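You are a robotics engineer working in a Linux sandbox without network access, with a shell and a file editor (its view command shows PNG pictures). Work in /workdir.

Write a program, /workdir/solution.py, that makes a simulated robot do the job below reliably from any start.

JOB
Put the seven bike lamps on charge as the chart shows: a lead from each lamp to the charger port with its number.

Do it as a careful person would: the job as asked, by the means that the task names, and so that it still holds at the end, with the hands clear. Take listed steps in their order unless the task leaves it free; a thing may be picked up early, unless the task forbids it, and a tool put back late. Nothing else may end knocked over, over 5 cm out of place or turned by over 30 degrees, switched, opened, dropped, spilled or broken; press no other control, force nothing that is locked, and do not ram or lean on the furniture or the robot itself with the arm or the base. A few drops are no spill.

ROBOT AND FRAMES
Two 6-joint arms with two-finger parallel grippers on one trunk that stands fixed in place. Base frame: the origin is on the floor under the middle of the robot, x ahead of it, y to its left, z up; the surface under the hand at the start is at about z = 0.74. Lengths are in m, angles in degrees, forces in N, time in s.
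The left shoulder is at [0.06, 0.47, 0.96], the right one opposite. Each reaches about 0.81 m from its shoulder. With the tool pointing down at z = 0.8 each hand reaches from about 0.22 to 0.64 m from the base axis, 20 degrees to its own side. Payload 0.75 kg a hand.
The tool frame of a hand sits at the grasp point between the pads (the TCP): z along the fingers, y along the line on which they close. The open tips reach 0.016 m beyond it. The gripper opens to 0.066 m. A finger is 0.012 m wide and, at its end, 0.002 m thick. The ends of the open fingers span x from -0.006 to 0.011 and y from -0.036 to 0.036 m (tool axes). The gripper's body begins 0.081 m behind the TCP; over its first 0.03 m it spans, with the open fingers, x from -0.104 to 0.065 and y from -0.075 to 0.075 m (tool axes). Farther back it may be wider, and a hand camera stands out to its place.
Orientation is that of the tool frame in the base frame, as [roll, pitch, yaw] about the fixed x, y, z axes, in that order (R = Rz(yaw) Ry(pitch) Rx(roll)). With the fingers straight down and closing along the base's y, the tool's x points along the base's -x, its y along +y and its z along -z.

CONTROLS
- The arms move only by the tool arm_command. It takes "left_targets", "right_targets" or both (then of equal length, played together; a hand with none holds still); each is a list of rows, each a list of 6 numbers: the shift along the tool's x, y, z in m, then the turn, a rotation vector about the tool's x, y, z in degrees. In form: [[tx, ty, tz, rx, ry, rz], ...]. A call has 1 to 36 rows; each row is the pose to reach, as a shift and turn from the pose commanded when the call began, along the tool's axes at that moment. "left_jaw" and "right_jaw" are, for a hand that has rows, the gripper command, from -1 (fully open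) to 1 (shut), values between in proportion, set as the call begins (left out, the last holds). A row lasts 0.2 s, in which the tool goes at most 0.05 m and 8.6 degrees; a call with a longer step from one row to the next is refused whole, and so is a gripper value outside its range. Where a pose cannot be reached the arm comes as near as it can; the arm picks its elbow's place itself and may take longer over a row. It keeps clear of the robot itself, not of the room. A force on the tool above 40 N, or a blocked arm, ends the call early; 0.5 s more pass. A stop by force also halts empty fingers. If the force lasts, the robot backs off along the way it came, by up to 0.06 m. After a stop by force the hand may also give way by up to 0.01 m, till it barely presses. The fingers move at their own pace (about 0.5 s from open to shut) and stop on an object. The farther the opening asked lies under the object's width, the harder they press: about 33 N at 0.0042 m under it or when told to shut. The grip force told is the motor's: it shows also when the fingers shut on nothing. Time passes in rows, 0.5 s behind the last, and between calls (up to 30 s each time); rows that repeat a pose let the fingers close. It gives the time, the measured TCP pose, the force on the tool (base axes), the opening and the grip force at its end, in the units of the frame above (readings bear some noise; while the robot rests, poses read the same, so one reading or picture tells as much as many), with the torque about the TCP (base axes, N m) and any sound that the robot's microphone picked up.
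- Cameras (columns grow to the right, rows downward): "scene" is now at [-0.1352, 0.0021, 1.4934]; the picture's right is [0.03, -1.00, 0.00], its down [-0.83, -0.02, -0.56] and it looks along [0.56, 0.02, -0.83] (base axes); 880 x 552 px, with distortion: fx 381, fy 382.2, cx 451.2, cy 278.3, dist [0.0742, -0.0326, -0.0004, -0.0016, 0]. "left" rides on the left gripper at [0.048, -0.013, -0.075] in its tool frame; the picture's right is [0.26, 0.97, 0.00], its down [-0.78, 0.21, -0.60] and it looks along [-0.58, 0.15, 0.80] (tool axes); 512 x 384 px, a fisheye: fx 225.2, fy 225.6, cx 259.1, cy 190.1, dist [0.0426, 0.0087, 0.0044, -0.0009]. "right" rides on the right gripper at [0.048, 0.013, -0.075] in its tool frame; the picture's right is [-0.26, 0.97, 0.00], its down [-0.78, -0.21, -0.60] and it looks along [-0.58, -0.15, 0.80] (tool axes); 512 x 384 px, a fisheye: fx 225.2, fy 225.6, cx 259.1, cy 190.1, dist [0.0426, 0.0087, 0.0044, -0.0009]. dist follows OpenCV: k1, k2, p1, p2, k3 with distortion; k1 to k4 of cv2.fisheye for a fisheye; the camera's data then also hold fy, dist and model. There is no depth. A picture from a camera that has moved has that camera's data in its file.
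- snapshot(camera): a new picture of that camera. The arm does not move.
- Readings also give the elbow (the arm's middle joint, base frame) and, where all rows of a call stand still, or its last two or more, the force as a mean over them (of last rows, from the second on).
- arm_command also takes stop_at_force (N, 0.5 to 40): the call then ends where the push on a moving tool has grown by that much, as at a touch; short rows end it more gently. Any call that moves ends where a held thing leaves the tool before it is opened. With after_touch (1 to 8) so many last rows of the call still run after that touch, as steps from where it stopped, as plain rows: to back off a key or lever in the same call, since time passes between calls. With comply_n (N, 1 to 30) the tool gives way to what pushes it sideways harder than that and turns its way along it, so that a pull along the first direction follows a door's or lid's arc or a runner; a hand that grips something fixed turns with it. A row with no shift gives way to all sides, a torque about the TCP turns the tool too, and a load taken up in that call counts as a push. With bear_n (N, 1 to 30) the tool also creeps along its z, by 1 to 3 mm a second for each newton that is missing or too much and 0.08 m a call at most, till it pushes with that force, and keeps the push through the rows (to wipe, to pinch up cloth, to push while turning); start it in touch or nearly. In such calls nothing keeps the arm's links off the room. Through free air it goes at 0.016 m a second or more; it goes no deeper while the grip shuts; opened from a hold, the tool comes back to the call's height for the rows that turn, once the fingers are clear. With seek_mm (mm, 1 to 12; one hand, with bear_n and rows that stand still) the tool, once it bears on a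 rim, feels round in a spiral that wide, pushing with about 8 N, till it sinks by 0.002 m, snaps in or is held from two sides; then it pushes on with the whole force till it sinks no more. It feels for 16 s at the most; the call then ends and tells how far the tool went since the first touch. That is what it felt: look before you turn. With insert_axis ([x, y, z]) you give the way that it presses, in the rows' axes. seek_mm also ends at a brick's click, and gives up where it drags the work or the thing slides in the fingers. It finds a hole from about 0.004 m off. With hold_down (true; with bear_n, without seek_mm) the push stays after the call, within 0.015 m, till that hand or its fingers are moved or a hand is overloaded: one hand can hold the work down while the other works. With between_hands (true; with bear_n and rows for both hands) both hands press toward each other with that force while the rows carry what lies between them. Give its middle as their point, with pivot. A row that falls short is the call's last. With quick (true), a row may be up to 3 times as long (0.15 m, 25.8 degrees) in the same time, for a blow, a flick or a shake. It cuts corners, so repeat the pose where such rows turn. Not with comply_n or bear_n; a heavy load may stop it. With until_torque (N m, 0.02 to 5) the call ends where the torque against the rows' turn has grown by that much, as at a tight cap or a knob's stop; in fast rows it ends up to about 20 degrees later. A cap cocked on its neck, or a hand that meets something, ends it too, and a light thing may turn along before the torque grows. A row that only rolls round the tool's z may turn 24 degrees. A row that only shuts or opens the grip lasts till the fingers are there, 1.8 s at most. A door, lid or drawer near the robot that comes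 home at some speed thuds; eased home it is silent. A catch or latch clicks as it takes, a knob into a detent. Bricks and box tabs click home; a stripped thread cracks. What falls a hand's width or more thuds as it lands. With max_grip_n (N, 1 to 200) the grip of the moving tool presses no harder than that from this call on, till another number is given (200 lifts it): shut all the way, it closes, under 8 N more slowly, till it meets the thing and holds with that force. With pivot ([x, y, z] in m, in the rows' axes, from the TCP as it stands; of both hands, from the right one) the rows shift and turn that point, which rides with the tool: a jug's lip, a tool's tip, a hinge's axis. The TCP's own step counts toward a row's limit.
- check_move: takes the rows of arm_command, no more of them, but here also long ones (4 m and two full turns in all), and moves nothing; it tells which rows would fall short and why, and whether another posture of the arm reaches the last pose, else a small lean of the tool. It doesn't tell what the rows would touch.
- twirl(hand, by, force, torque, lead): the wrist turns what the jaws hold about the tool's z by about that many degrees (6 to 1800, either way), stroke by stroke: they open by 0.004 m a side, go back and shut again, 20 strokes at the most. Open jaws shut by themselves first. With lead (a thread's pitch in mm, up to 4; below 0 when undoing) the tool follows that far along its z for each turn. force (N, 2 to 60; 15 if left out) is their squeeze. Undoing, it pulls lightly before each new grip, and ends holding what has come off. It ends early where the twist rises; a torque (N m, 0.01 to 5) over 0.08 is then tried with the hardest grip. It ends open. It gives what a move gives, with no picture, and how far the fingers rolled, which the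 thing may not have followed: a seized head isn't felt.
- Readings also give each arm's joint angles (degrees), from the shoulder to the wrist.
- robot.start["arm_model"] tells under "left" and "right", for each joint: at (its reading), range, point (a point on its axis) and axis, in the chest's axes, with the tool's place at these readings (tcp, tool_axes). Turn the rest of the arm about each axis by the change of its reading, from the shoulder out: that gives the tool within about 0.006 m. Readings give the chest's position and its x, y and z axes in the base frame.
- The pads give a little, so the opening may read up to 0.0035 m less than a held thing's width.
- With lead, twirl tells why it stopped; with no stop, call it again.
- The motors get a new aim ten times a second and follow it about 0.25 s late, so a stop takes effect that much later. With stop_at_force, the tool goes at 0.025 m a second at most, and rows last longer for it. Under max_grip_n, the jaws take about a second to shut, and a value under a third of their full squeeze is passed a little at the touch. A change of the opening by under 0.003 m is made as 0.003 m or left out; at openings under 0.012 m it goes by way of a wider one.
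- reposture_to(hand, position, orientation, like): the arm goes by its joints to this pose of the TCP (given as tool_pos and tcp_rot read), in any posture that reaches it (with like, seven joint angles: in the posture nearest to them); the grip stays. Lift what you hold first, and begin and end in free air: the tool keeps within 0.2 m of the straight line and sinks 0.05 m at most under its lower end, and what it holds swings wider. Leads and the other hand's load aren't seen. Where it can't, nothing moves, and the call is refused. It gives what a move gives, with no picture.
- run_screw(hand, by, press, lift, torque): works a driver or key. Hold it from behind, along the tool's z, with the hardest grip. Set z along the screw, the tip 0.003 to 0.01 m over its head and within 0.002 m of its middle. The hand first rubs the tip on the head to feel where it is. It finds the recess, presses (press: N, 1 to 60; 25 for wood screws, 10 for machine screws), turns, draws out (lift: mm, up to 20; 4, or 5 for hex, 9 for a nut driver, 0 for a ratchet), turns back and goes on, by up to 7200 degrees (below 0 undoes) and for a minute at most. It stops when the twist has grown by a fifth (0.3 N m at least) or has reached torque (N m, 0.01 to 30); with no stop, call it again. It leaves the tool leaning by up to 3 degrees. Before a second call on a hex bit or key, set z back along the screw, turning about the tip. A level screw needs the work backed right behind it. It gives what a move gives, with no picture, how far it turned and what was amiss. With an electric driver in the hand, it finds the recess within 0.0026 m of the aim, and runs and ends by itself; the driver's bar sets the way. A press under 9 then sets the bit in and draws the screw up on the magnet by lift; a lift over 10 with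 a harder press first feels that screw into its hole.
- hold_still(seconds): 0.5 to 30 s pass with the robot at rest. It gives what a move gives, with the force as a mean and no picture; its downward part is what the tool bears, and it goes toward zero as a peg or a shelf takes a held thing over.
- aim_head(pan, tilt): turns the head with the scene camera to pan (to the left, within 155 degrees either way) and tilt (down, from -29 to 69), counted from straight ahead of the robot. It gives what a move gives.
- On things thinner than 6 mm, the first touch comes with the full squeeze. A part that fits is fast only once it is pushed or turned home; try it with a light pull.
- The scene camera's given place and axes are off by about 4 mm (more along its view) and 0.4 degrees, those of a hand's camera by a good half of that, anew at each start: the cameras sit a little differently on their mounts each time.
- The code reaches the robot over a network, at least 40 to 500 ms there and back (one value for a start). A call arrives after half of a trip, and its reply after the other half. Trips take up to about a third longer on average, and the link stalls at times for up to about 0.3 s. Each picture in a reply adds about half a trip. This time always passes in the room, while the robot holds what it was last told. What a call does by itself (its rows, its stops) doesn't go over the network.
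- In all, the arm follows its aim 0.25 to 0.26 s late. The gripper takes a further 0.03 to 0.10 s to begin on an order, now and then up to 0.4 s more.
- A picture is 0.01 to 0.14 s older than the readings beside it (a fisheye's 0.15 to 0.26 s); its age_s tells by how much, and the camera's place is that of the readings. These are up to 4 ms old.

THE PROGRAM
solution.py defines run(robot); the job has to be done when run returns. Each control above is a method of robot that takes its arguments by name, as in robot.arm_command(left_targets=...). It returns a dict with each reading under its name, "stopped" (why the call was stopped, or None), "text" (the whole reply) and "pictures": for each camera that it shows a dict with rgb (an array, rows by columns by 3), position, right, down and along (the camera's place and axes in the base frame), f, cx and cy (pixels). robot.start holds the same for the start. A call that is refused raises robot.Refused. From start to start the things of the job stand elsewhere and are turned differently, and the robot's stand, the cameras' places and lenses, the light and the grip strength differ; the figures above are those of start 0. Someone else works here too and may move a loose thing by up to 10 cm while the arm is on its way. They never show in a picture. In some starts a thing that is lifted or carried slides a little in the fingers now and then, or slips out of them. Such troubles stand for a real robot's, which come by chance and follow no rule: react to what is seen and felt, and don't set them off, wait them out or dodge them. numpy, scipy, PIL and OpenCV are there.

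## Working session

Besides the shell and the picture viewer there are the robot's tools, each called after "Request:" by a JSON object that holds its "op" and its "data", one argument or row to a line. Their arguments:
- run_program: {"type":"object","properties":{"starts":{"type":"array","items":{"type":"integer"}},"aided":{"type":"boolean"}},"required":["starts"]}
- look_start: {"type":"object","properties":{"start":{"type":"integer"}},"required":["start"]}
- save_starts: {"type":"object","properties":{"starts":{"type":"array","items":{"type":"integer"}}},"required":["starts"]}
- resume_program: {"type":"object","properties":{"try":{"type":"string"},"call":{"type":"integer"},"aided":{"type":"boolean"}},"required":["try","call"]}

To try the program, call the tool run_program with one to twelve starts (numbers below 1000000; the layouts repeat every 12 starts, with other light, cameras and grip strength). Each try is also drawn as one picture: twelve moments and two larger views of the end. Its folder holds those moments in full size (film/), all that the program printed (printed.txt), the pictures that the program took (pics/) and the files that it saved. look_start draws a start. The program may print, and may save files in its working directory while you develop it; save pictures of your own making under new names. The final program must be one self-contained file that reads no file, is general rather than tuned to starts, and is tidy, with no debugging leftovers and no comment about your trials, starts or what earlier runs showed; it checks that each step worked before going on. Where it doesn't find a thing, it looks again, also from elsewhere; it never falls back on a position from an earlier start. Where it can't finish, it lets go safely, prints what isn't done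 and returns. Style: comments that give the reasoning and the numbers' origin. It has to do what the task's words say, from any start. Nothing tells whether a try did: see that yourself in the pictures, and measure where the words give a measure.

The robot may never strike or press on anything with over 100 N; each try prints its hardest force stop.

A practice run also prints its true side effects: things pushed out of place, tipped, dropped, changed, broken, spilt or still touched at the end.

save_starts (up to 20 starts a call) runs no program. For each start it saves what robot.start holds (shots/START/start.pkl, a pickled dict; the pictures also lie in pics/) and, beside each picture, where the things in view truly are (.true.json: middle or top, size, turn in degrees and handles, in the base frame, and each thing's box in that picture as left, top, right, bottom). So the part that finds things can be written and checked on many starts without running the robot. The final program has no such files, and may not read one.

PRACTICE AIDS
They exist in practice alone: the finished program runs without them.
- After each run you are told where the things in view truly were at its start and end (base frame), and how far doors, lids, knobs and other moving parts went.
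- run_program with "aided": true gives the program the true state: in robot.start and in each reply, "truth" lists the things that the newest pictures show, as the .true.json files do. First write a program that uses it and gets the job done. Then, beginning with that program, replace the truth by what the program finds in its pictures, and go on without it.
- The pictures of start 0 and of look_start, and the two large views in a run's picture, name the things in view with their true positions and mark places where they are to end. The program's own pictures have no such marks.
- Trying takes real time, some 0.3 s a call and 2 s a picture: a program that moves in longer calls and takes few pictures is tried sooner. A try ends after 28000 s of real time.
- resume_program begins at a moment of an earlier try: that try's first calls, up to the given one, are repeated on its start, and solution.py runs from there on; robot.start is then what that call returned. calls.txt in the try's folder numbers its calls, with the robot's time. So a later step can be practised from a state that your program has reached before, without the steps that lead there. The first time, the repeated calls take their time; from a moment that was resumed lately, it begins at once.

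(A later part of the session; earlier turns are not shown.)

View /tmp/m0.png

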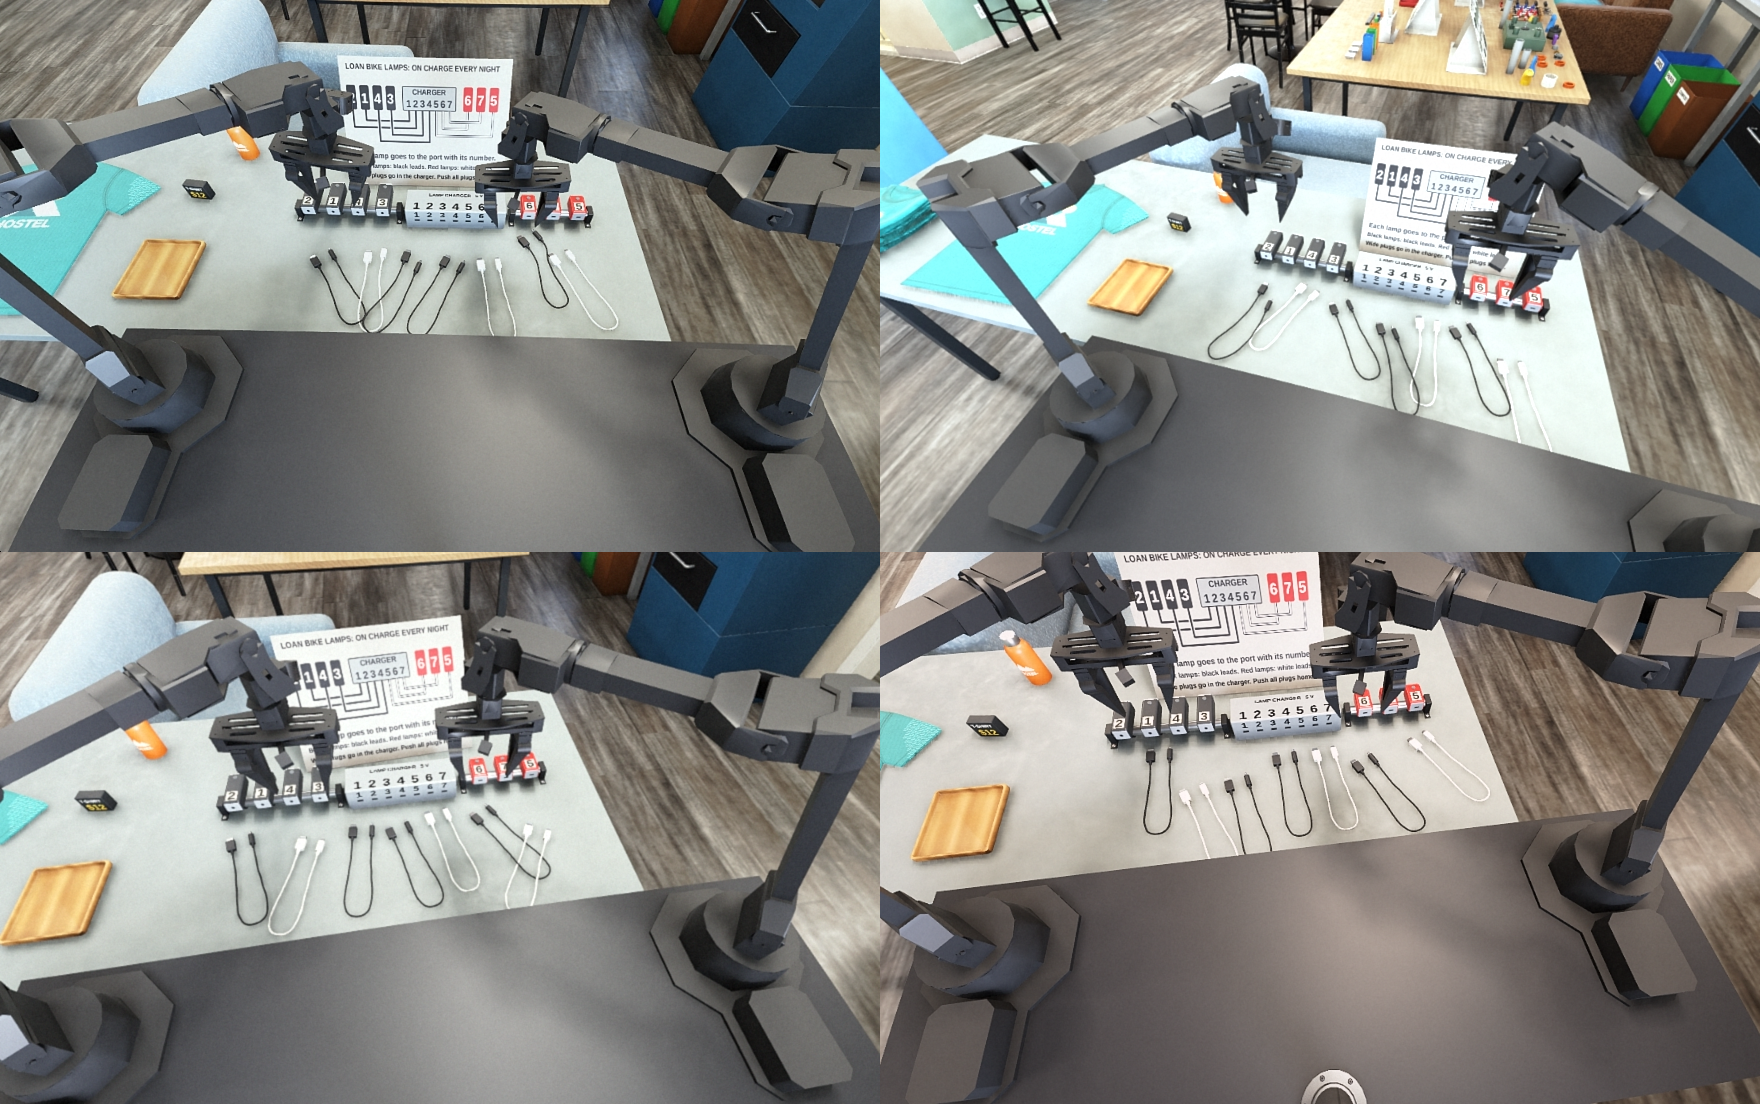

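View /tmp/m1.png

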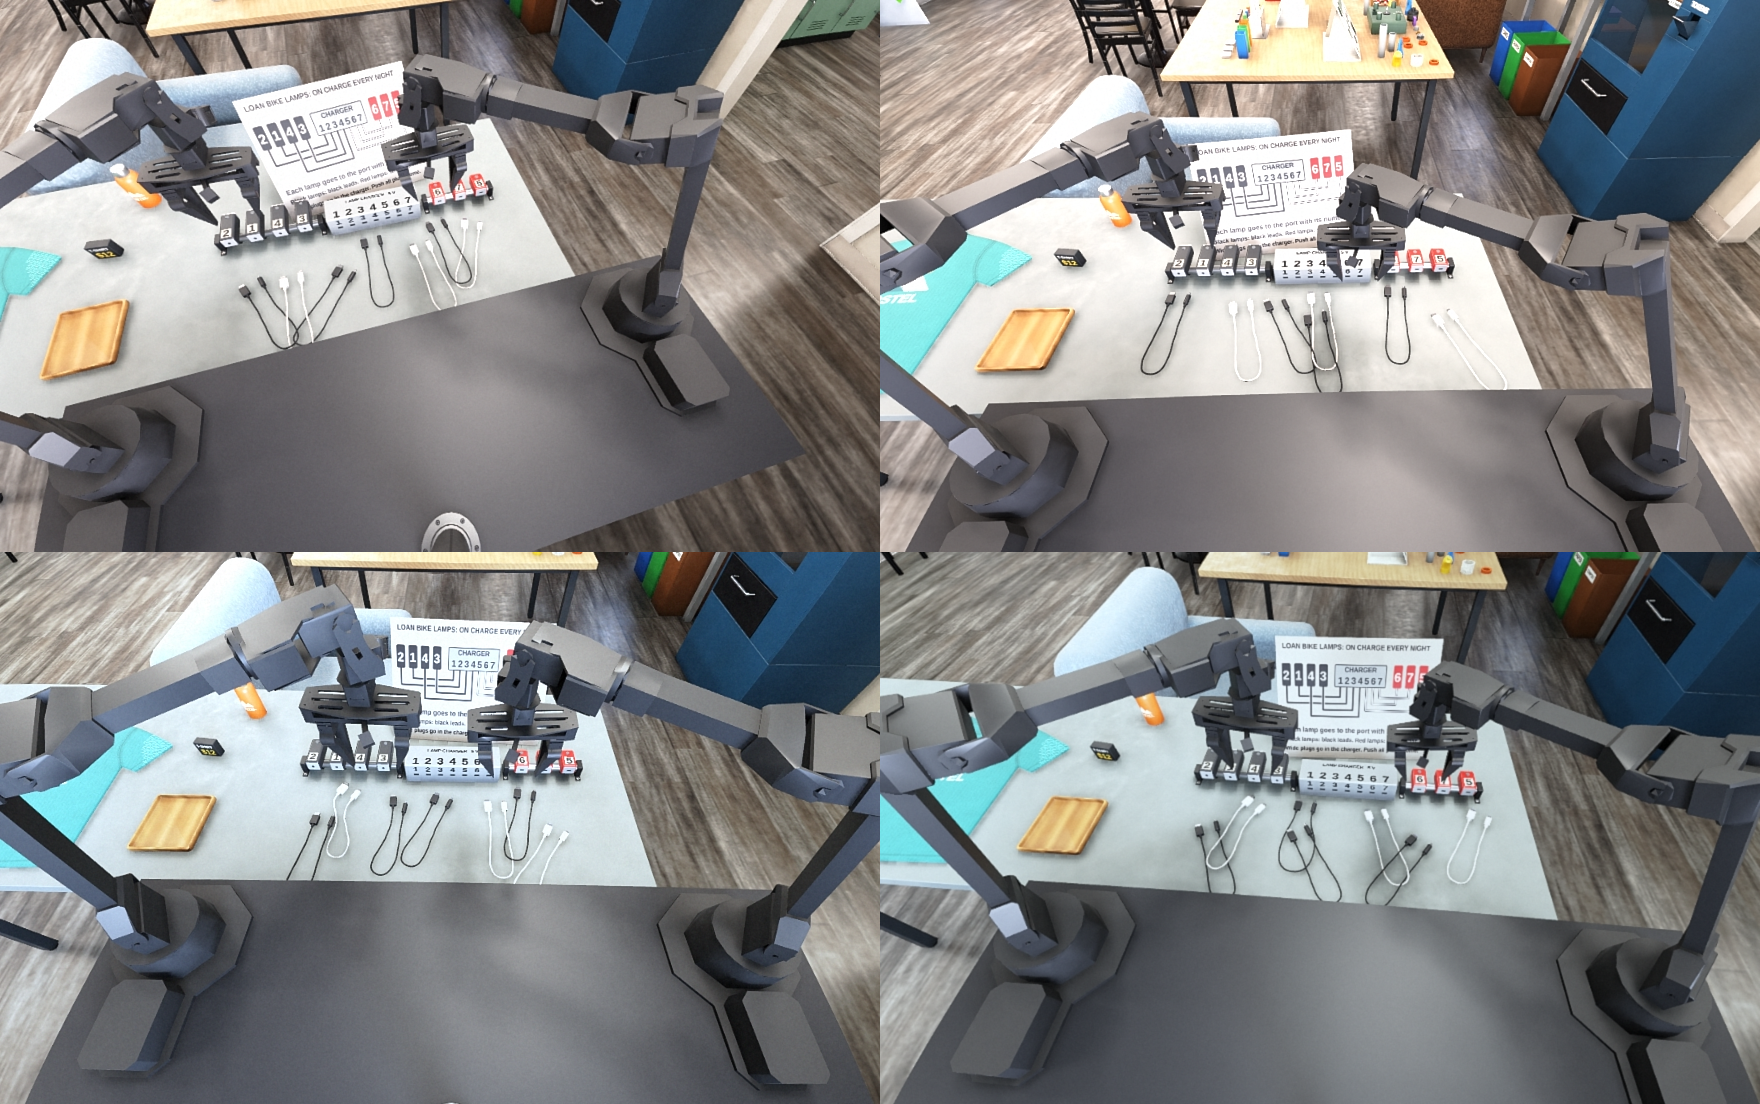

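View /tmp/m2.png

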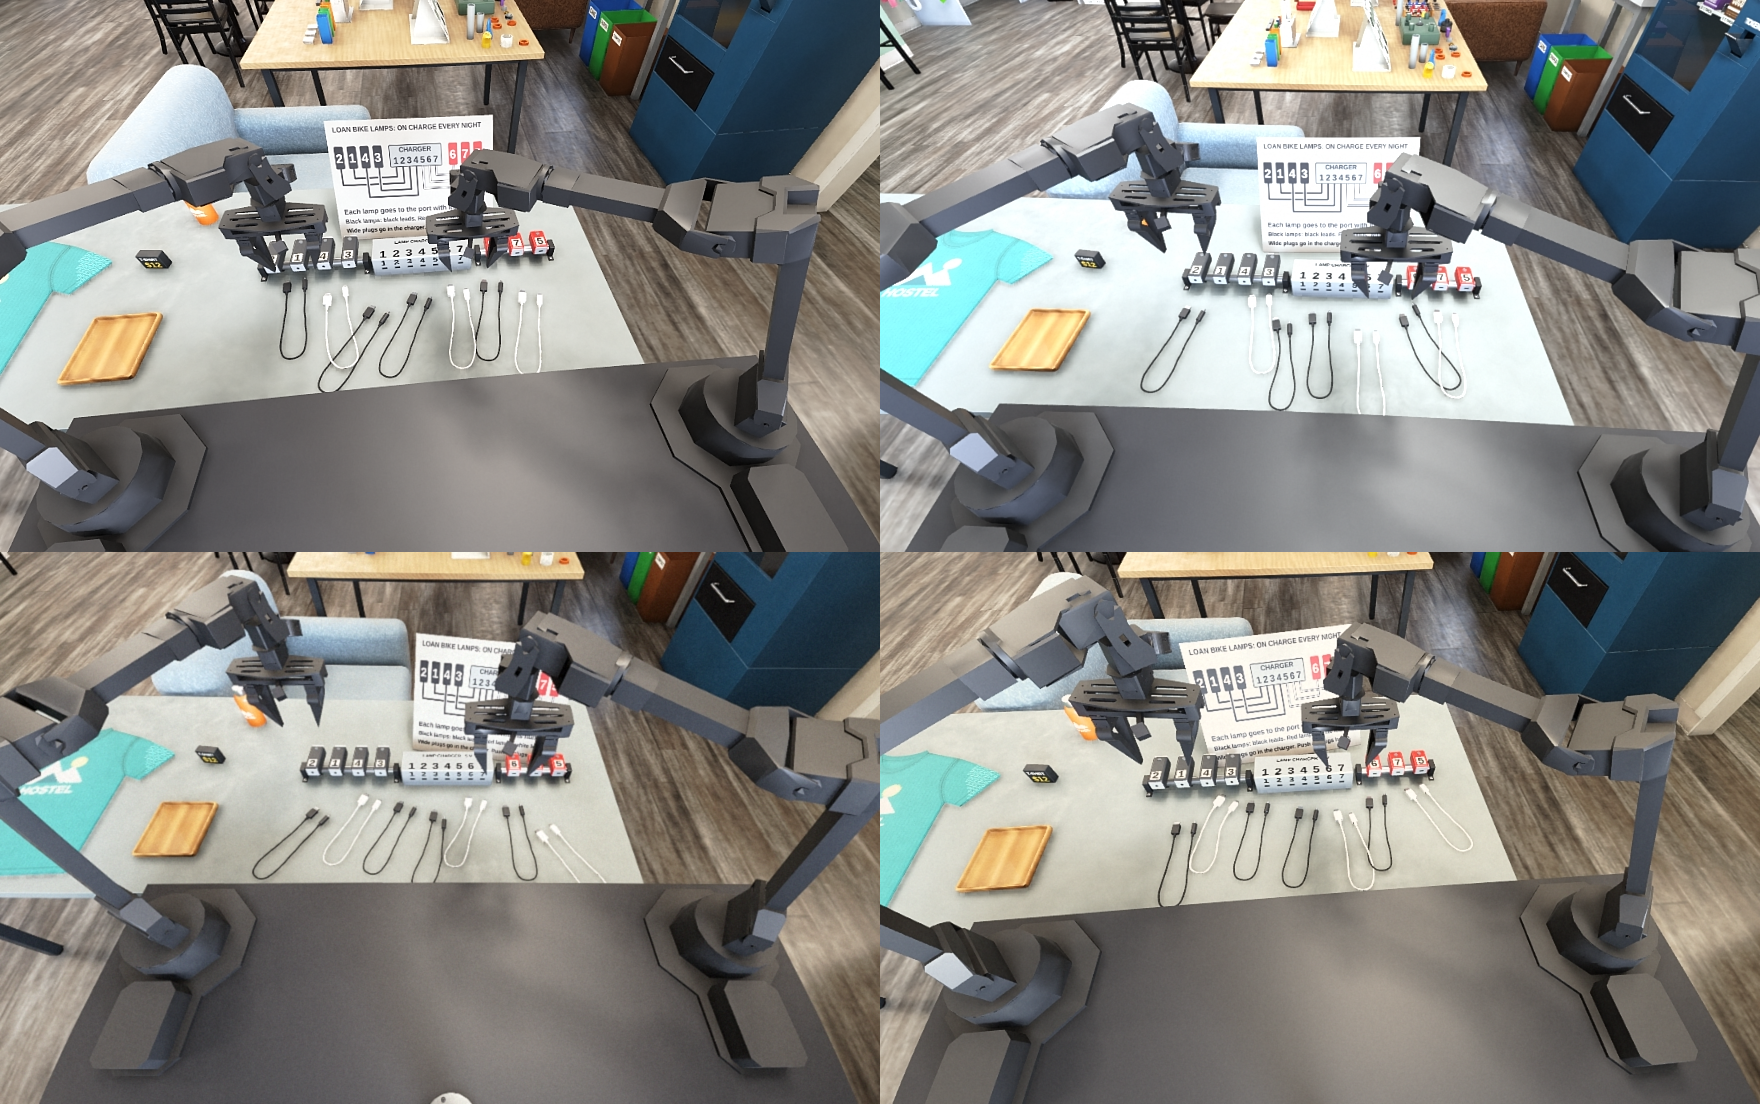

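```bash
cd /workdir; cat > solution.py <<'EOF'
import numpy as np, pickle, time, os, sys
from scipy.spatial.transform import Rotation as Rot
def R_of(r): return Rot.from_euler('xyz', r, degrees=True).as_matrix()
DOWN=np.diag([-1.,1,-1])
def tool(yaw=0,pitch=0):
    return Rot.from_euler('z',yaw,degrees=True).as_matrix()@Rot.from_euler('y',-pitch,degrees=True).as_matrix()@DOWN
log=[]
def run(robot):
    print(os.getcwd(), os.listdir('.'), sys.version, os.cpu_count())
    print([a for a in dir(robot) if not a.startswith('_')])
    s=robot.start
    cmd={h:(np.array(s[h+'_tool_pos']),R_of(s[h+'_tcp_rot'])) for h in('left','right')}
    def move(h,p,R,**k):
        p0,R0=cmd[h]
        d=R0.T@(np.array(p)-p0); rv=Rot.from_matrix(R0.T@R).as_rotvec(degrees=True)
        n=int(max(1,np.ceil(np.linalg.norm(d)/0.03),np.ceil(np.linalg.norm(rv)/7)))
        rows=[list(map(float,np.r_[d,rv]*(i+1)/n)) for i in range(n)]
        t=time.time()
        r=robot.arm_command(**{h+'_targets':rows},**k)
        cmd[h]=(np.array(p),R)
        print(h,p,'->',r[h+'_tool_pos'],r[h+'_tcp_rot'],r[h+'_wrist_force'],r['stopped'],list(r['pictures']),r['time'],round(time.time()-t,2))
        log.append(r)
        return r
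    def snap(c):
        t=time.time()
        r=robot.snapshot(camera=c); log.append(r); print('snap',c,list(r['pictures']),r['time'],round(time.time()-t,2)); return r
    r=move('right',[0.33,-0.42,0.98],tool(0,0)); print(r['text'])
    move('left',[0.33,0.45,0.98],tool(0,0))
    r=snap('scene'); print(r['text']); print(r.keys())
    move('left',[0.45,0.25,0.85],tool(0,0)); snap('left')
    move('left',[0.48,0.25,0.79],tool(0,0)); snap('left')
    move('left',[0.48,0.25,0.79],tool(0,25)); snap('left')
    move('left',[0.48,0.05,0.79],tool(0,25)); snap('left')
    move('left',[0.48,0.05,0.79],tool(0,0)); snap('left')
    move('left',[0.41,0.033,0.775],tool(0,0)); snap('left')
    move('left',[0.42,0.2,0.775],tool(0,0)); snap('left')
    move('left',[0.33,0.45,0.9],tool(0,0))
    move('right',[0.45,-0.17,0.85],tool(0,0)); snap('right')
    move('right',[0.5,-0.17,0.79],tool(0,25)); snap('right')
    pickle.dump(log,open('log.pkl','wb'))
EOF
```

```text
(no output)
```

Request:
{"op": "run_program", "data": {
  "starts": [0],
  "aided": true
}}

```text
start 0: the program crashed; ended at 5 s after 3 calls; force stops 0; side effects: none; picture: runs/002_start0/film.png
truly, at the start (base frame, m): black charging lead middle [0.313, 0.258, 0.743]; wide flat plug middle [0.4, 0.34, 0.745], turned -54.0 degrees; round plug middle [0.423, 0.305, 0.746], turned -57.0 degrees; black charging lead middle [0.298, 0.153, 0.744]; wide flat plug middle [0.422, 0.128, 0.745], turned -103.0 degrees; round plug middle [0.392, 0.097, 0.746], turned -106.0 degrees; black charging lead middle [0.294, 0.06, 0.742]; wide flat plug middle [0.41, 0.033, 0.745], turned -113.0 degrees; round plug middle [0.394, -0.006, 0.746], turned -113.0 degrees; black charging lead middle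 [0.377, -0.213, 0.742]; wide flat plug middle [0.476, -0.162, 0.745], turned -59.0 degrees; round plug middle [0.498, -0.198, 0.746], turned -59.0 degrees; white charging lead middle [0.307, 0.195, 0.743]; wide flat plug middle [0.417, 0.219, 0.745], turned -88.0 degrees; small flat plug middle [0.43, 0.183, 0.744], turned -93.0 degrees; white charging lead middle [0.289, -0.092, 0.742]
truly, at the end (base frame, m): black charging lead middle [0.313, 0.258, 0.743]; wide flat plug middle [0.4, 0.34, 0.745], turned -54.0 degrees; round plug middle [0.423, 0.305, 0.746], turned -57.0 degrees; black charging lead middle [0.298, 0.153, 0.744]; wide flat plug middle [0.422, 0.128, 0.745], turned -103.0 degrees; round plug middle [0.392, 0.097, 0.746], turned -106.0 degrees; black charging lead middle [0.294, 0.06, 0.742]; wide flat plug middle [0.41, 0.033, 0.745], turned -113.0 degrees; round plug middle [0.394, -0.006, 0.746], turned -113.0 degrees; black charging lead middle [0.377, -0.213, 0.742]; wide flat plug middle [0.476, -0.162, 0.745], turned -59.0 degrees; round plug middle [0.498, -0.198, 0.746], turned -59.0 degrees; white charging lead middle [0.307, 0.195, 0.743]; wide flat plug middle [0.417, 0.219, 0.745], turned -88.0 degrees; small flat plug middle [0.43, 0.183, 0.744], turned -93.0 degrees; white charging lead middle [0.289, -0.092, 0.742]
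/workdir/runs/002_start0 ['.link', 'solution.py', 'printed.txt', 'pics'] 3.13.15 (main, Aug  5 2026, 12:25:43) [GCC 15.3.0] 2
['Refused', 'start']
right [0.33, -0.42, 0.98] -> [0.33, -0.4185, 0.9775] [179.4, -0.5, 179.7] [3.1, 0.3, 0.7] None [] 2.8 8.56
time: 2.8
left_tool_pos: [0.3531, 0.2226, 1.0095]
left_tcp_rot: [179.4, -0.6, 179.7]
left_wrist_force: [1.3, -0.7, -0.1]
left_torque: [-0.02, 0.05, 0.0]
left_finger_gap: 0.066
left_grip_force: 0.1
left_joint angles: [40.2, 5.9, 0.0, 92.4, -0.1, 82.6, 39.9]
left_elbow: [0.1292, 0.412, 1.252]
right_tool_pos: [0.33, -0.4185, 0.9775]
right_tcp_rot: [179.4, -0.5, 179.7]
right_wrist_force: [3.1, 0.3, 0.7]
right_torque: [-0.05, 0.08, 0.03]
right_finger_gap: 0.066
right_grip_force: 0.0
right_joint angles: [10.3, -13.2, 0.0, 120.3, 0.7, 73.3, 10.3]
right_elbow: [0.0499, -0.472, 1.266]
right joints allow a turn about the tool's z of: [160.0, -180.0]
chest position: [-0.0001, 0.0, 0.9599]
chest axes: [[1.0, 0.0, 0.0], [0.0, 1.0, 0.0], [0.0, 0.0, 1.0]]
head pan, tilt: [1.6, 55.9]
left [0.33, 0.45, 0.98] -> [0.3308, 0.4486, 0.9784] [-179.7, -0.2, -179.9] [4.2, -0.6, 2.0] None [] 5.0 8.36
Traceback (most recent call last):
  File "solution.py", line 29, in run
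    r=snap('scene'); print(r['text']); print(r.keys())
  File "solution.py", line 26, in snap
    r=robot.snapshot(camera=c); log.append(r); print('snap',c,list(r['pictures']),r['time'],round(time.time()-t,2)); return r
                                                                                  ~^^^^^^^^
KeyError: 'time'
```

```bash
cd /workdir; sed -i "s/list(r\['pictures'\]),r\['time'\],round(time.time()-t,2)); return r/list(r['pictures']),round(time.time()-t,2)); return r/" solution.py; grep -n snap solution.py | head -3
```

```text
24:    def snap(c):
26:        r=robot.snapshot(camera=c); log.append(r); print('snap',c,list(r['pictures']),round(time.time()-t,2)); return r
29:    r=snap('scene'); print(r['text']); print(r.keys())
```

Request:
{"op": "run_program", "data": {
  "starts": [0],
  "aided": true
}}

```text
start 0: the program ran to its end; ended at 26 s after 22 calls; force stops 0; side effects: none; picture: runs/003_start0/film.png
truly, at the start (base frame, m): black charging lead middle [0.313, 0.258, 0.743]; wide flat plug middle [0.4, 0.34, 0.745], turned -54.0 degrees; round plug middle [0.423, 0.305, 0.746], turned -57.0 degrees; black charging lead middle [0.298, 0.153, 0.744]; wide flat plug middle [0.422, 0.128, 0.745], turned -103.0 degrees; round plug middle [0.392, 0.097, 0.746], turned -106.0 degrees; black charging lead middle [0.294, 0.06, 0.742]; wide flat plug middle [0.41, 0.033, 0.745], turned -113.0 degrees; round plug middle [0.394, -0.006, 0.746], turned -113.0 degrees; black charging lead middle [0.377, -0.213, 0.742]; wide flat plug middle [0.476, -0.162, 0.745], turned -59.0 degrees; round plug middle [0.498, -0.198, 0.746], turned -59.0 degrees; white charging lead middle [0.307, 0.195, 0.743]; wide flat plug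 middle [0.417, 0.219, 0.745], turned -88.0 degrees; small flat plug middle [0.43, 0.183, 0.744], turned -93.0 degrees; white charging lead middle [0.289, -0.092, 0.742]
truly, at the end (base frame, m): black charging lead middle [0.313, 0.258, 0.743]; wide flat plug middle [0.4, 0.34, 0.745], turned -54.0 degrees; round plug middle [0.423, 0.305, 0.746], turned -57.0 degrees; black charging lead middle [0.288, 0.168, 0.744]; wide flat plug middle [0.413, 0.199, 0.745], turned -82.0 degrees; round plug middle [0.39, 0.177, 0.746], turned -62.0 degrees; black charging lead middle [0.3, 0.094, 0.742]; wide flat plug middle [0.423, 0.18, 0.745], turned -67.0 degrees; round plug middle [0.392, -0.008, 0.746], turned -115.0 degrees; black charging lead middle [0.377, -0.213, 0.742]; wide flat plug middle [0.476, -0.162, 0.745], turned -59.0 degrees; round plug middle [0.498, -0.198, 0.746], turned -59.0 degrees; white charging lead middle [0.306, 0.201, 0.743]; wide flat plug middle [0.417, 0.231, 0.745], turned -83.0 degrees; small flat plug middle [0.422, 0.216, 0.744], turned -82.0 degrees; white charging lead middle [0.289, -0.092, 0.742]
py', 'printed.txt', 'pics'] 3.13.15 (main, Aug  5 2026, 12:25:43) [GCC 15.3.0] 2
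['Refused', 'start']
right [0.33, -0.42, 0.98] -> [0.33, -0.4185, 0.9775] [179.4, -0.5, 179.7] [3.1, 0.3, 0.7] None [] 2.8 7.56
time: 2.8
left_tool_pos: [0.3531, 0.2226, 1.0095]
left_tcp_rot: [179.4, -0.6, 179.7]
left_wrist_force: [1.3, -0.7, -0.1]
left_torque: [-0.02, 0.05, 0.0]
left_finger_gap: 0.066
left_grip_force: 0.1
left_joint angles: [40.2, 5.9, 0.0, 92.4, -0.1, 82.6, 39.9]
left_elbow: [0.1292, 0.412, 1.252]
right_tool_pos: [0.33, -0.4185, 0.9775]
right_tcp_rot: [179.4, -0.5, 179.7]
right_wrist_force: [3.1, 0.3, 0.7]
right_torque: [-0.05, 0.08, 0.03]
right_finger_gap: 0.066
right_grip_force: 0.0
right_joint angles: [10.3, -13.2, 0.0, 120.3, 0.7, 73.3, 10.3]
right_elbow: [0.0499, -0.472, 1.266]
right joints allow a turn about the tool's z of: [160.0, -180.0]
chest position: [-0.0001, 0.0, 0.9599]
chest axes: [[1.0, 0.0, 0.0], [0.0, 1.0, 0.0], [0.0, 0.0, 1.0]]
head pan, tilt: [1.6, 55.9]
left [0.33, 0.45, 0.98] -> [0.3308, 0.4486, 0.9784] [-179.7, -0.2, -179.9] [4.2, -0.6, 2.0] None [] 5.0 7.83
snap scene ['scene'] 4.74
taken
dict_keys(['stopped', 'text', 'taken', 'truth', 'pictures'])
left [0.45, 0.25, 0.85] -> [0.4474, 0.2505, 0.8511] [-179.9, -0.1, 179.9] [-4.2, 2.5, -0.1] None [] 7.7 7.73
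snap left ['left'] 2.46
left [0.48, 0.25, 0.79] -> [0.477, 0.2486, 0.7911] [-180.0, -0.4, -179.8] [-3.4, 1.5, 1.2] None [] 9.0 3.13
snap left ['left'] 2.71
left [0.48, 0.25, 0.79] -> [0.4804, 0.2499, 0.7828] [179.7, 24.0, 180.0] [4.5, -3.1, -2.6] None [] 10.8 7.83
snap left ['left'] 3.48
left [0.48, 0.05, 0.79] -> [0.4796, 0.0513, 0.791] [180.0, 25.0, 179.8] [-3.4, 4.3, 1.1] None [] 13.0 5.01
snap left ['left'] 2.58
left [0.48, 0.05, 0.79] -> [0.4821, 0.0509, 0.7904] [179.9, 0.4, -179.9] [-6.1, 6.2, 0.9] None [] 14.6 4.66
snap left ['left'] 2.37
left [0.41, 0.033, 0.775] -> [0.41, 0.0365, 0.7624] [178.8, -0.7, 179.8] [6.1, -7.4, -1.9] None [] 16.2 4.36
snap left ['left'] 3.2
left [0.42, 0.2, 0.775] -> [0.4203, 0.2, 0.7682] [179.5, -0.7, -179.8] [5.2, -3.4, -2.8] None [] 18.1 22.29
snap left ['left'] 3.54
left [0.33, 0.45, 0.9] -> [0.3337, 0.4469, 0.8987] [-179.4, 0.2, -179.9] [4.4, 0.0, -0.9] None [] 20.9 13.52
right [0.45, -0.17, 0.85] -> [0.4475, -0.171, 0.8524] [179.6, -0.1, -179.8] [-4.8, -2.5, -1.0] None [] 23.8 8.11
snap right ['right'] 3.14
right [0.5, -0.17, 0.79] -> [0.5023, -0.1684, 0.7952] [179.2, 25.1, 179.4] [-0.3, -0.1, 0.6] None [] 25.5 4.52
snap right ['right'] 2.19
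```

```bash
ls -R /workdir/runs | head -80
```

```text
/workdir/runs:
002_start0
003_start0

/workdir/runs/002_start0:
calls.txt
film
film.png
pics
printed.txt
solution.py

/workdir/runs/002_start0/film:
00_0s.png
01_0s.png
02_5s.png
03_5s.png
04_5s.png
05_5s.png
06_5s.png
07_5s.png
08_5s.png
09_5s.png
10_5s.png
11_5s.png

/workdir/runs/002_start0/pics:
000_left.json
000_left.png
000_right.json
000_right.png
000_scene.json
000_scene.png
004_scene.json
004_scene.png

/workdir/runs/003_start0:
calls.txt
film
film.png
log.pkl
pics
printed.txt
solution.py

/workdir/runs/003_start0/film:
00_0s.png
01_5s.png
02_5s.png
03_5s.png
04_5s.png
05_11s.png
06_11s.png
07_16s.png
08_16s.png
09_24s.png
10_24s.png
11_26s.png

/workdir/runs/003_start0/pics:
000_left.json
000_left.png
000_right.json
000_right.png
000_scene.json
000_scene.png
004_scene.json
004_scene.png
006_left.json
006_left.png
008_left.json
008_left.png
011_left.json
011_left.png
013_left.json
013_left.png
015_left.json
015_left.png
018_left.json
018_left.png
```

```bash
cd /workdir; cat > mont.py <<'EOF'
import sys
from PIL import Image, ImageDraw
def mont(files,out='/tmp/a.png',cols=2,scale=1.0,crop=None):
    ims=[]
    for f in files:
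        im=Image.open(f).convert('RGB') if isinstance(f,str) else Image.fromarray(f)
        if crop: im=im.crop(crop)
        im=im.resize((int(im.width*scale),int(im.height*scale)),Image.BICUBIC)
        if isinstance(f,str): ImageDraw.Draw(im).text((3,3),f.split('/')[-1],fill=(255,255,0))
        ims.append(im)
    w=max(i.width for i in ims);h=max(i.height for i in ims)
    W=Image.new('RGB',(w*cols,h*((len(ims)+cols-1)//cols)))
    for k,i in enumerate(ims): W.paste(i,((k%cols)*w,(k//cols)*h))
    W.save(out)
if __name__=='__main__':
    mont(sys.argv[3:],cols=int(sys.argv[1]),scale=float(sys.argv[2]))
EOF
ls runs/003_start0/pics/*.png; python3 mont.py 3 1.25 $(ls runs/003_start0/pics/*.png | grep -v 000 | grep -v scene); cat runs/003_start0/calls.txt | cut -c1-150 | head -8
python3 -c "
import pickle
L=pickle.load(open('runs/003_start0/log.pkl','rb'))
seen=set()
for r in L:
    if r['pictures']:
        T=r['truth']
        T=T['things'] if isinstance(T,dict) else T
        for t in T:
            if 'lead' not in t['name'] and 'plug' not in t['name'] and str(t.get('centre')) not in seen:
                seen.add(str(t.get('centre'))); print(t)
"
```

```text
runs/003_start0/pics/000_left.png
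runs/003_start0/pics/000_right.png
runs/003_start0/pics/000_scene.png
runs/003_start0/pics/004_scene.png
runs/003_start0/pics/006_left.png
runs/003_start0/pics/008_left.png
runs/003_start0/pics/011_left.png
runs/003_start0/pics/013_left.png
runs/003_start0/pics/015_left.png
runs/003_start0/pics/018_left.png
runs/003_start0/pics/020_left.png
runs/003_start0/pics/024_right.png
runs/003_start0/pics/026_right.png
1 2.8 s arm_command
2 5.0 s arm_command
3 5.2 s snapshot
4 7.7 s arm_command
5 7.8 s snapshot
6 9.0 s arm_command
7 9.1 s snapshot
8 10.8 s arm_command
```

View /tmp/a.png

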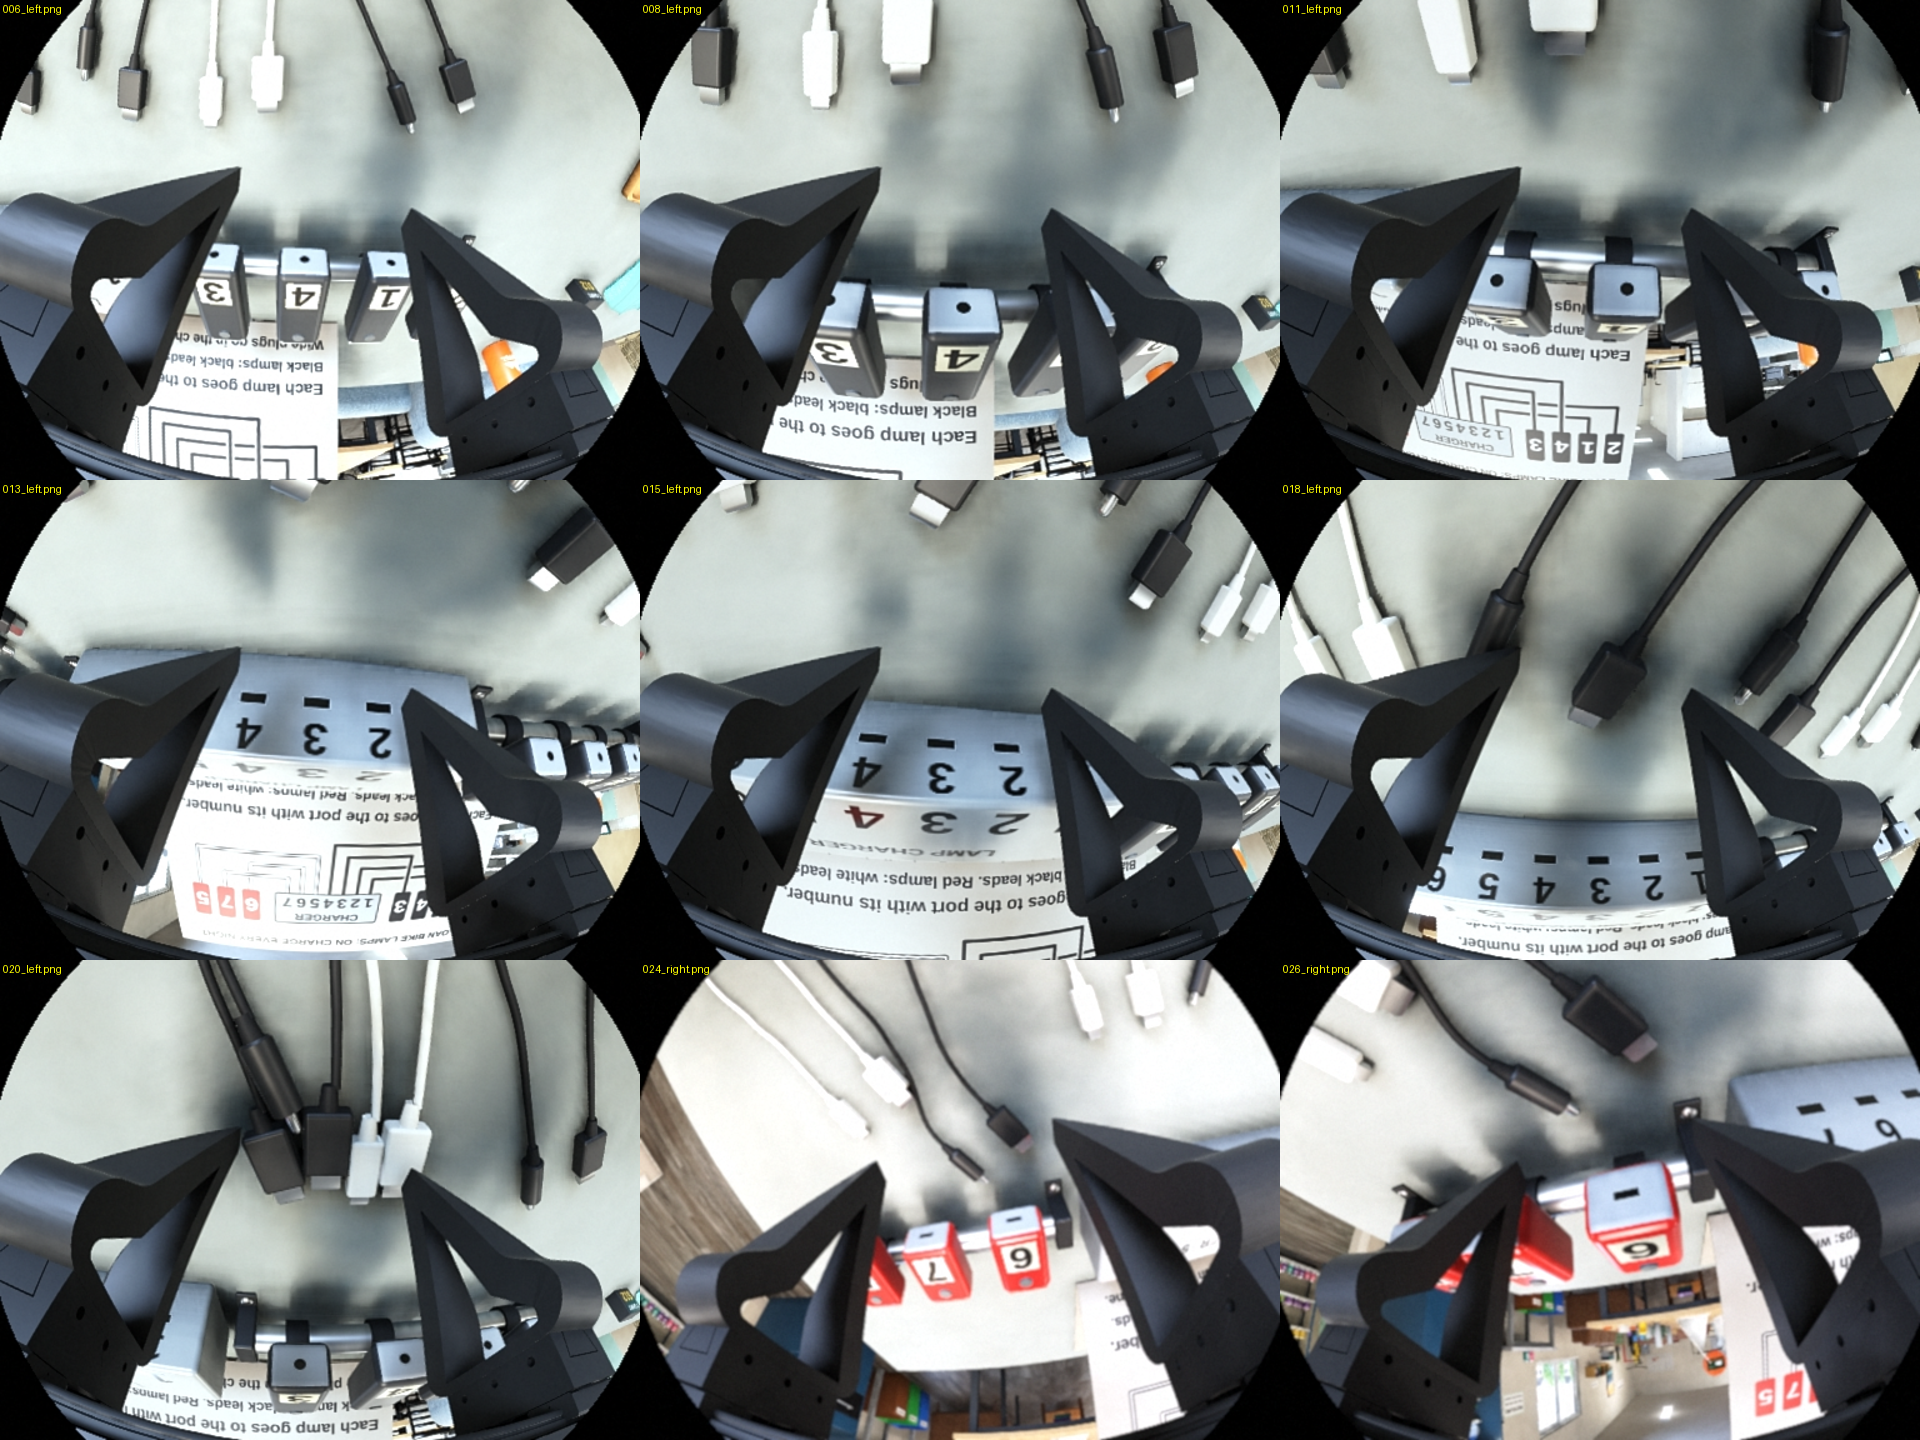

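```bash
cd /workdir; python3 -c "
from mont import mont
mont(['runs/003_start0/pics/004_scene.png'],crop=(280,40,640,250),scale=4,cols=1)
mont(['runs/003_start0/pics/008_left.png','runs/003_start0/pics/020_left.png','runs/003_start0/pics/018_left.png','runs/003_start0/pics/026_right.png'],out='/tmp/b.png',crop=(90,0,440,260),scale=2.4,cols=2)
import pickle
L=pickle.load(open('runs/003_start0/log.pkl','rb'))
print(L[-1]['truth'])
print(L[-2].keys())
"
```

```text
[{'name': 'black charging lead', 'centre': [0.313, 0.258, 0.743], 'corners': [[0.406, 0.293, 0.746], [0.384, 0.328, 0.745], [0.239, 0.232, 0.746], [0.258, 0.202, 0.745]], 'top_z': 0.746}, {'name': 'wide flat plug', 'centre': [0.4, 0.34, 0.745], 'size': [0.018, 0.01, 0.045], 'yaw': -54.0, 'tilt': 90, 'foot_top_z': [0.74, 0.75]}, {'name': 'round plug', 'centre': [0.423, 0.305, 0.746], 'size': [0.012, 0.011, 0.046], 'yaw': -57.0, 'tilt': 90, 'foot_top_z': [0.74, 0.751]}, {'name': 'black charging lead', 'centre': [0.288, 0.168, 0.744], 'corners': [[0.372, 0.167, 0.746], [0.393, 0.196, 0.745], [0.212, 0.184, 0.745], [0.212, 0.148, 0.742]], 'top_z': 0.746}, {'name': 'wide flat plug', 'centre': [0.413, 0.199, 0.745], 'size': [0.018, 0.01, 0.045], 'yaw': -82.0, 'tilt': 90, 'foot_top_z': [0.74, 0.75]}, {'name': 'round plug', 'centre': [0.39, 0.177, 0.746], 'size': [0.012, 0.011, 0.046], 'yaw': -62.0, 'tilt': 90, 'foot_top_z': [0.74, 0.751]}, {'name': 'black charging lead', 'centre': [0.3, 0.094, 0.742], 'corners': [[0.404, 0.172, 0.745], [0.237, 0.124, 0.742], [0.225, 0.086, 0.742], [0.373, 0.001, 0.746]], 'top_z': 0.746}, {'name': 'wide flat plug', 'centre': [0.423, 0.18, 0.745], 'size': [0.018, 0.01, 0.045], 'yaw': -67.0, 'tilt': 90, 'foot_top_z': [0.74, 0.75]}, {'name': 'round plug', 'centre': [0.392, -0.008, 0.746],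 'size': [0.012, 0.011, 0.046], 'yaw': -115.0, 'tilt': 90, 'foot_top_z': [0.74, 0.751]}, {'name': 'black charging lead', 'centre': [0.377, -0.213, 0.742], 'corners': [[0.48, -0.208, 0.746], [0.459, -0.172, 0.745], [0.297, -0.214, 0.742], [0.304, -0.245, 0.742]], 'top_z': 0.746}, {'name': 'wide flat plug', 'centre': [0.476, -0.162, 0.745], 'size': [0.018, 0.01, 0.045], 'yaw': -59.0, 'tilt': 90, 'foot_top_z': [0.74, 0.75]}, {'name': 'round plug', 'centre': [0.498, -0.198, 0.746], 'size': [0.012, 0.011, 0.046], 'yaw': -59.0, 'tilt': 90, 'foot_top_z': [0.74, 0.751]}, {'name': 'white charging lead', 'centre': [0.306, 0.201, 0.743], 'corners': [[0.403, 0.213, 0.744], [0.396, 0.228, 0.745], [0.224, 0.195, 0.742], [0.236, 0.165, 0.742]], 'top_z': 0.745}, {'name': 'wide flat plug', 'centre': [0.417, 0.231, 0.745], 'size': [0.018, 0.01, 0.045], 'yaw': -83.0, 'tilt': 90, 'foot_top_z': [0.74, 0.75]}, {'name': 'small flat plug', 'centre': [0.422, 0.216, 0.744], 'size': [0.013, 0.009, 0.042], 'yaw': -82.0, 'tilt': 90, 'foot_top_z': [0.74, 0.749]}, {'name': 'white charging lead', 'centre': [0.289, -0.092, 0.742], 'corners': [[0.388, -0.099, 0.744], [0.382, -0.057, 0.745], [0.211, -0.086, 0.742], [0.215, -0.121, 0.742]], 'top_z': 0.745}]
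dict_keys(['stopped', 'text', 'time', 'left_tool_pos', 'left_tcp_rot', 'left_wrist_force', 'left_torque', 'left_finger_gap', 'left_grip_force', 'left_joint angles', 'left_elbow', 'right_tool_pos', 'right_tcp_rot', 'right_wrist_force', 'right_torque', 'right_finger_gap', 'right_grip_force', 'right_joint angles', 'right_elbow', "right joints allow a turn about the tool's z of", 'chest position', 'chest axes', 'head pan, tilt', 'truth', 'pictures'])
```

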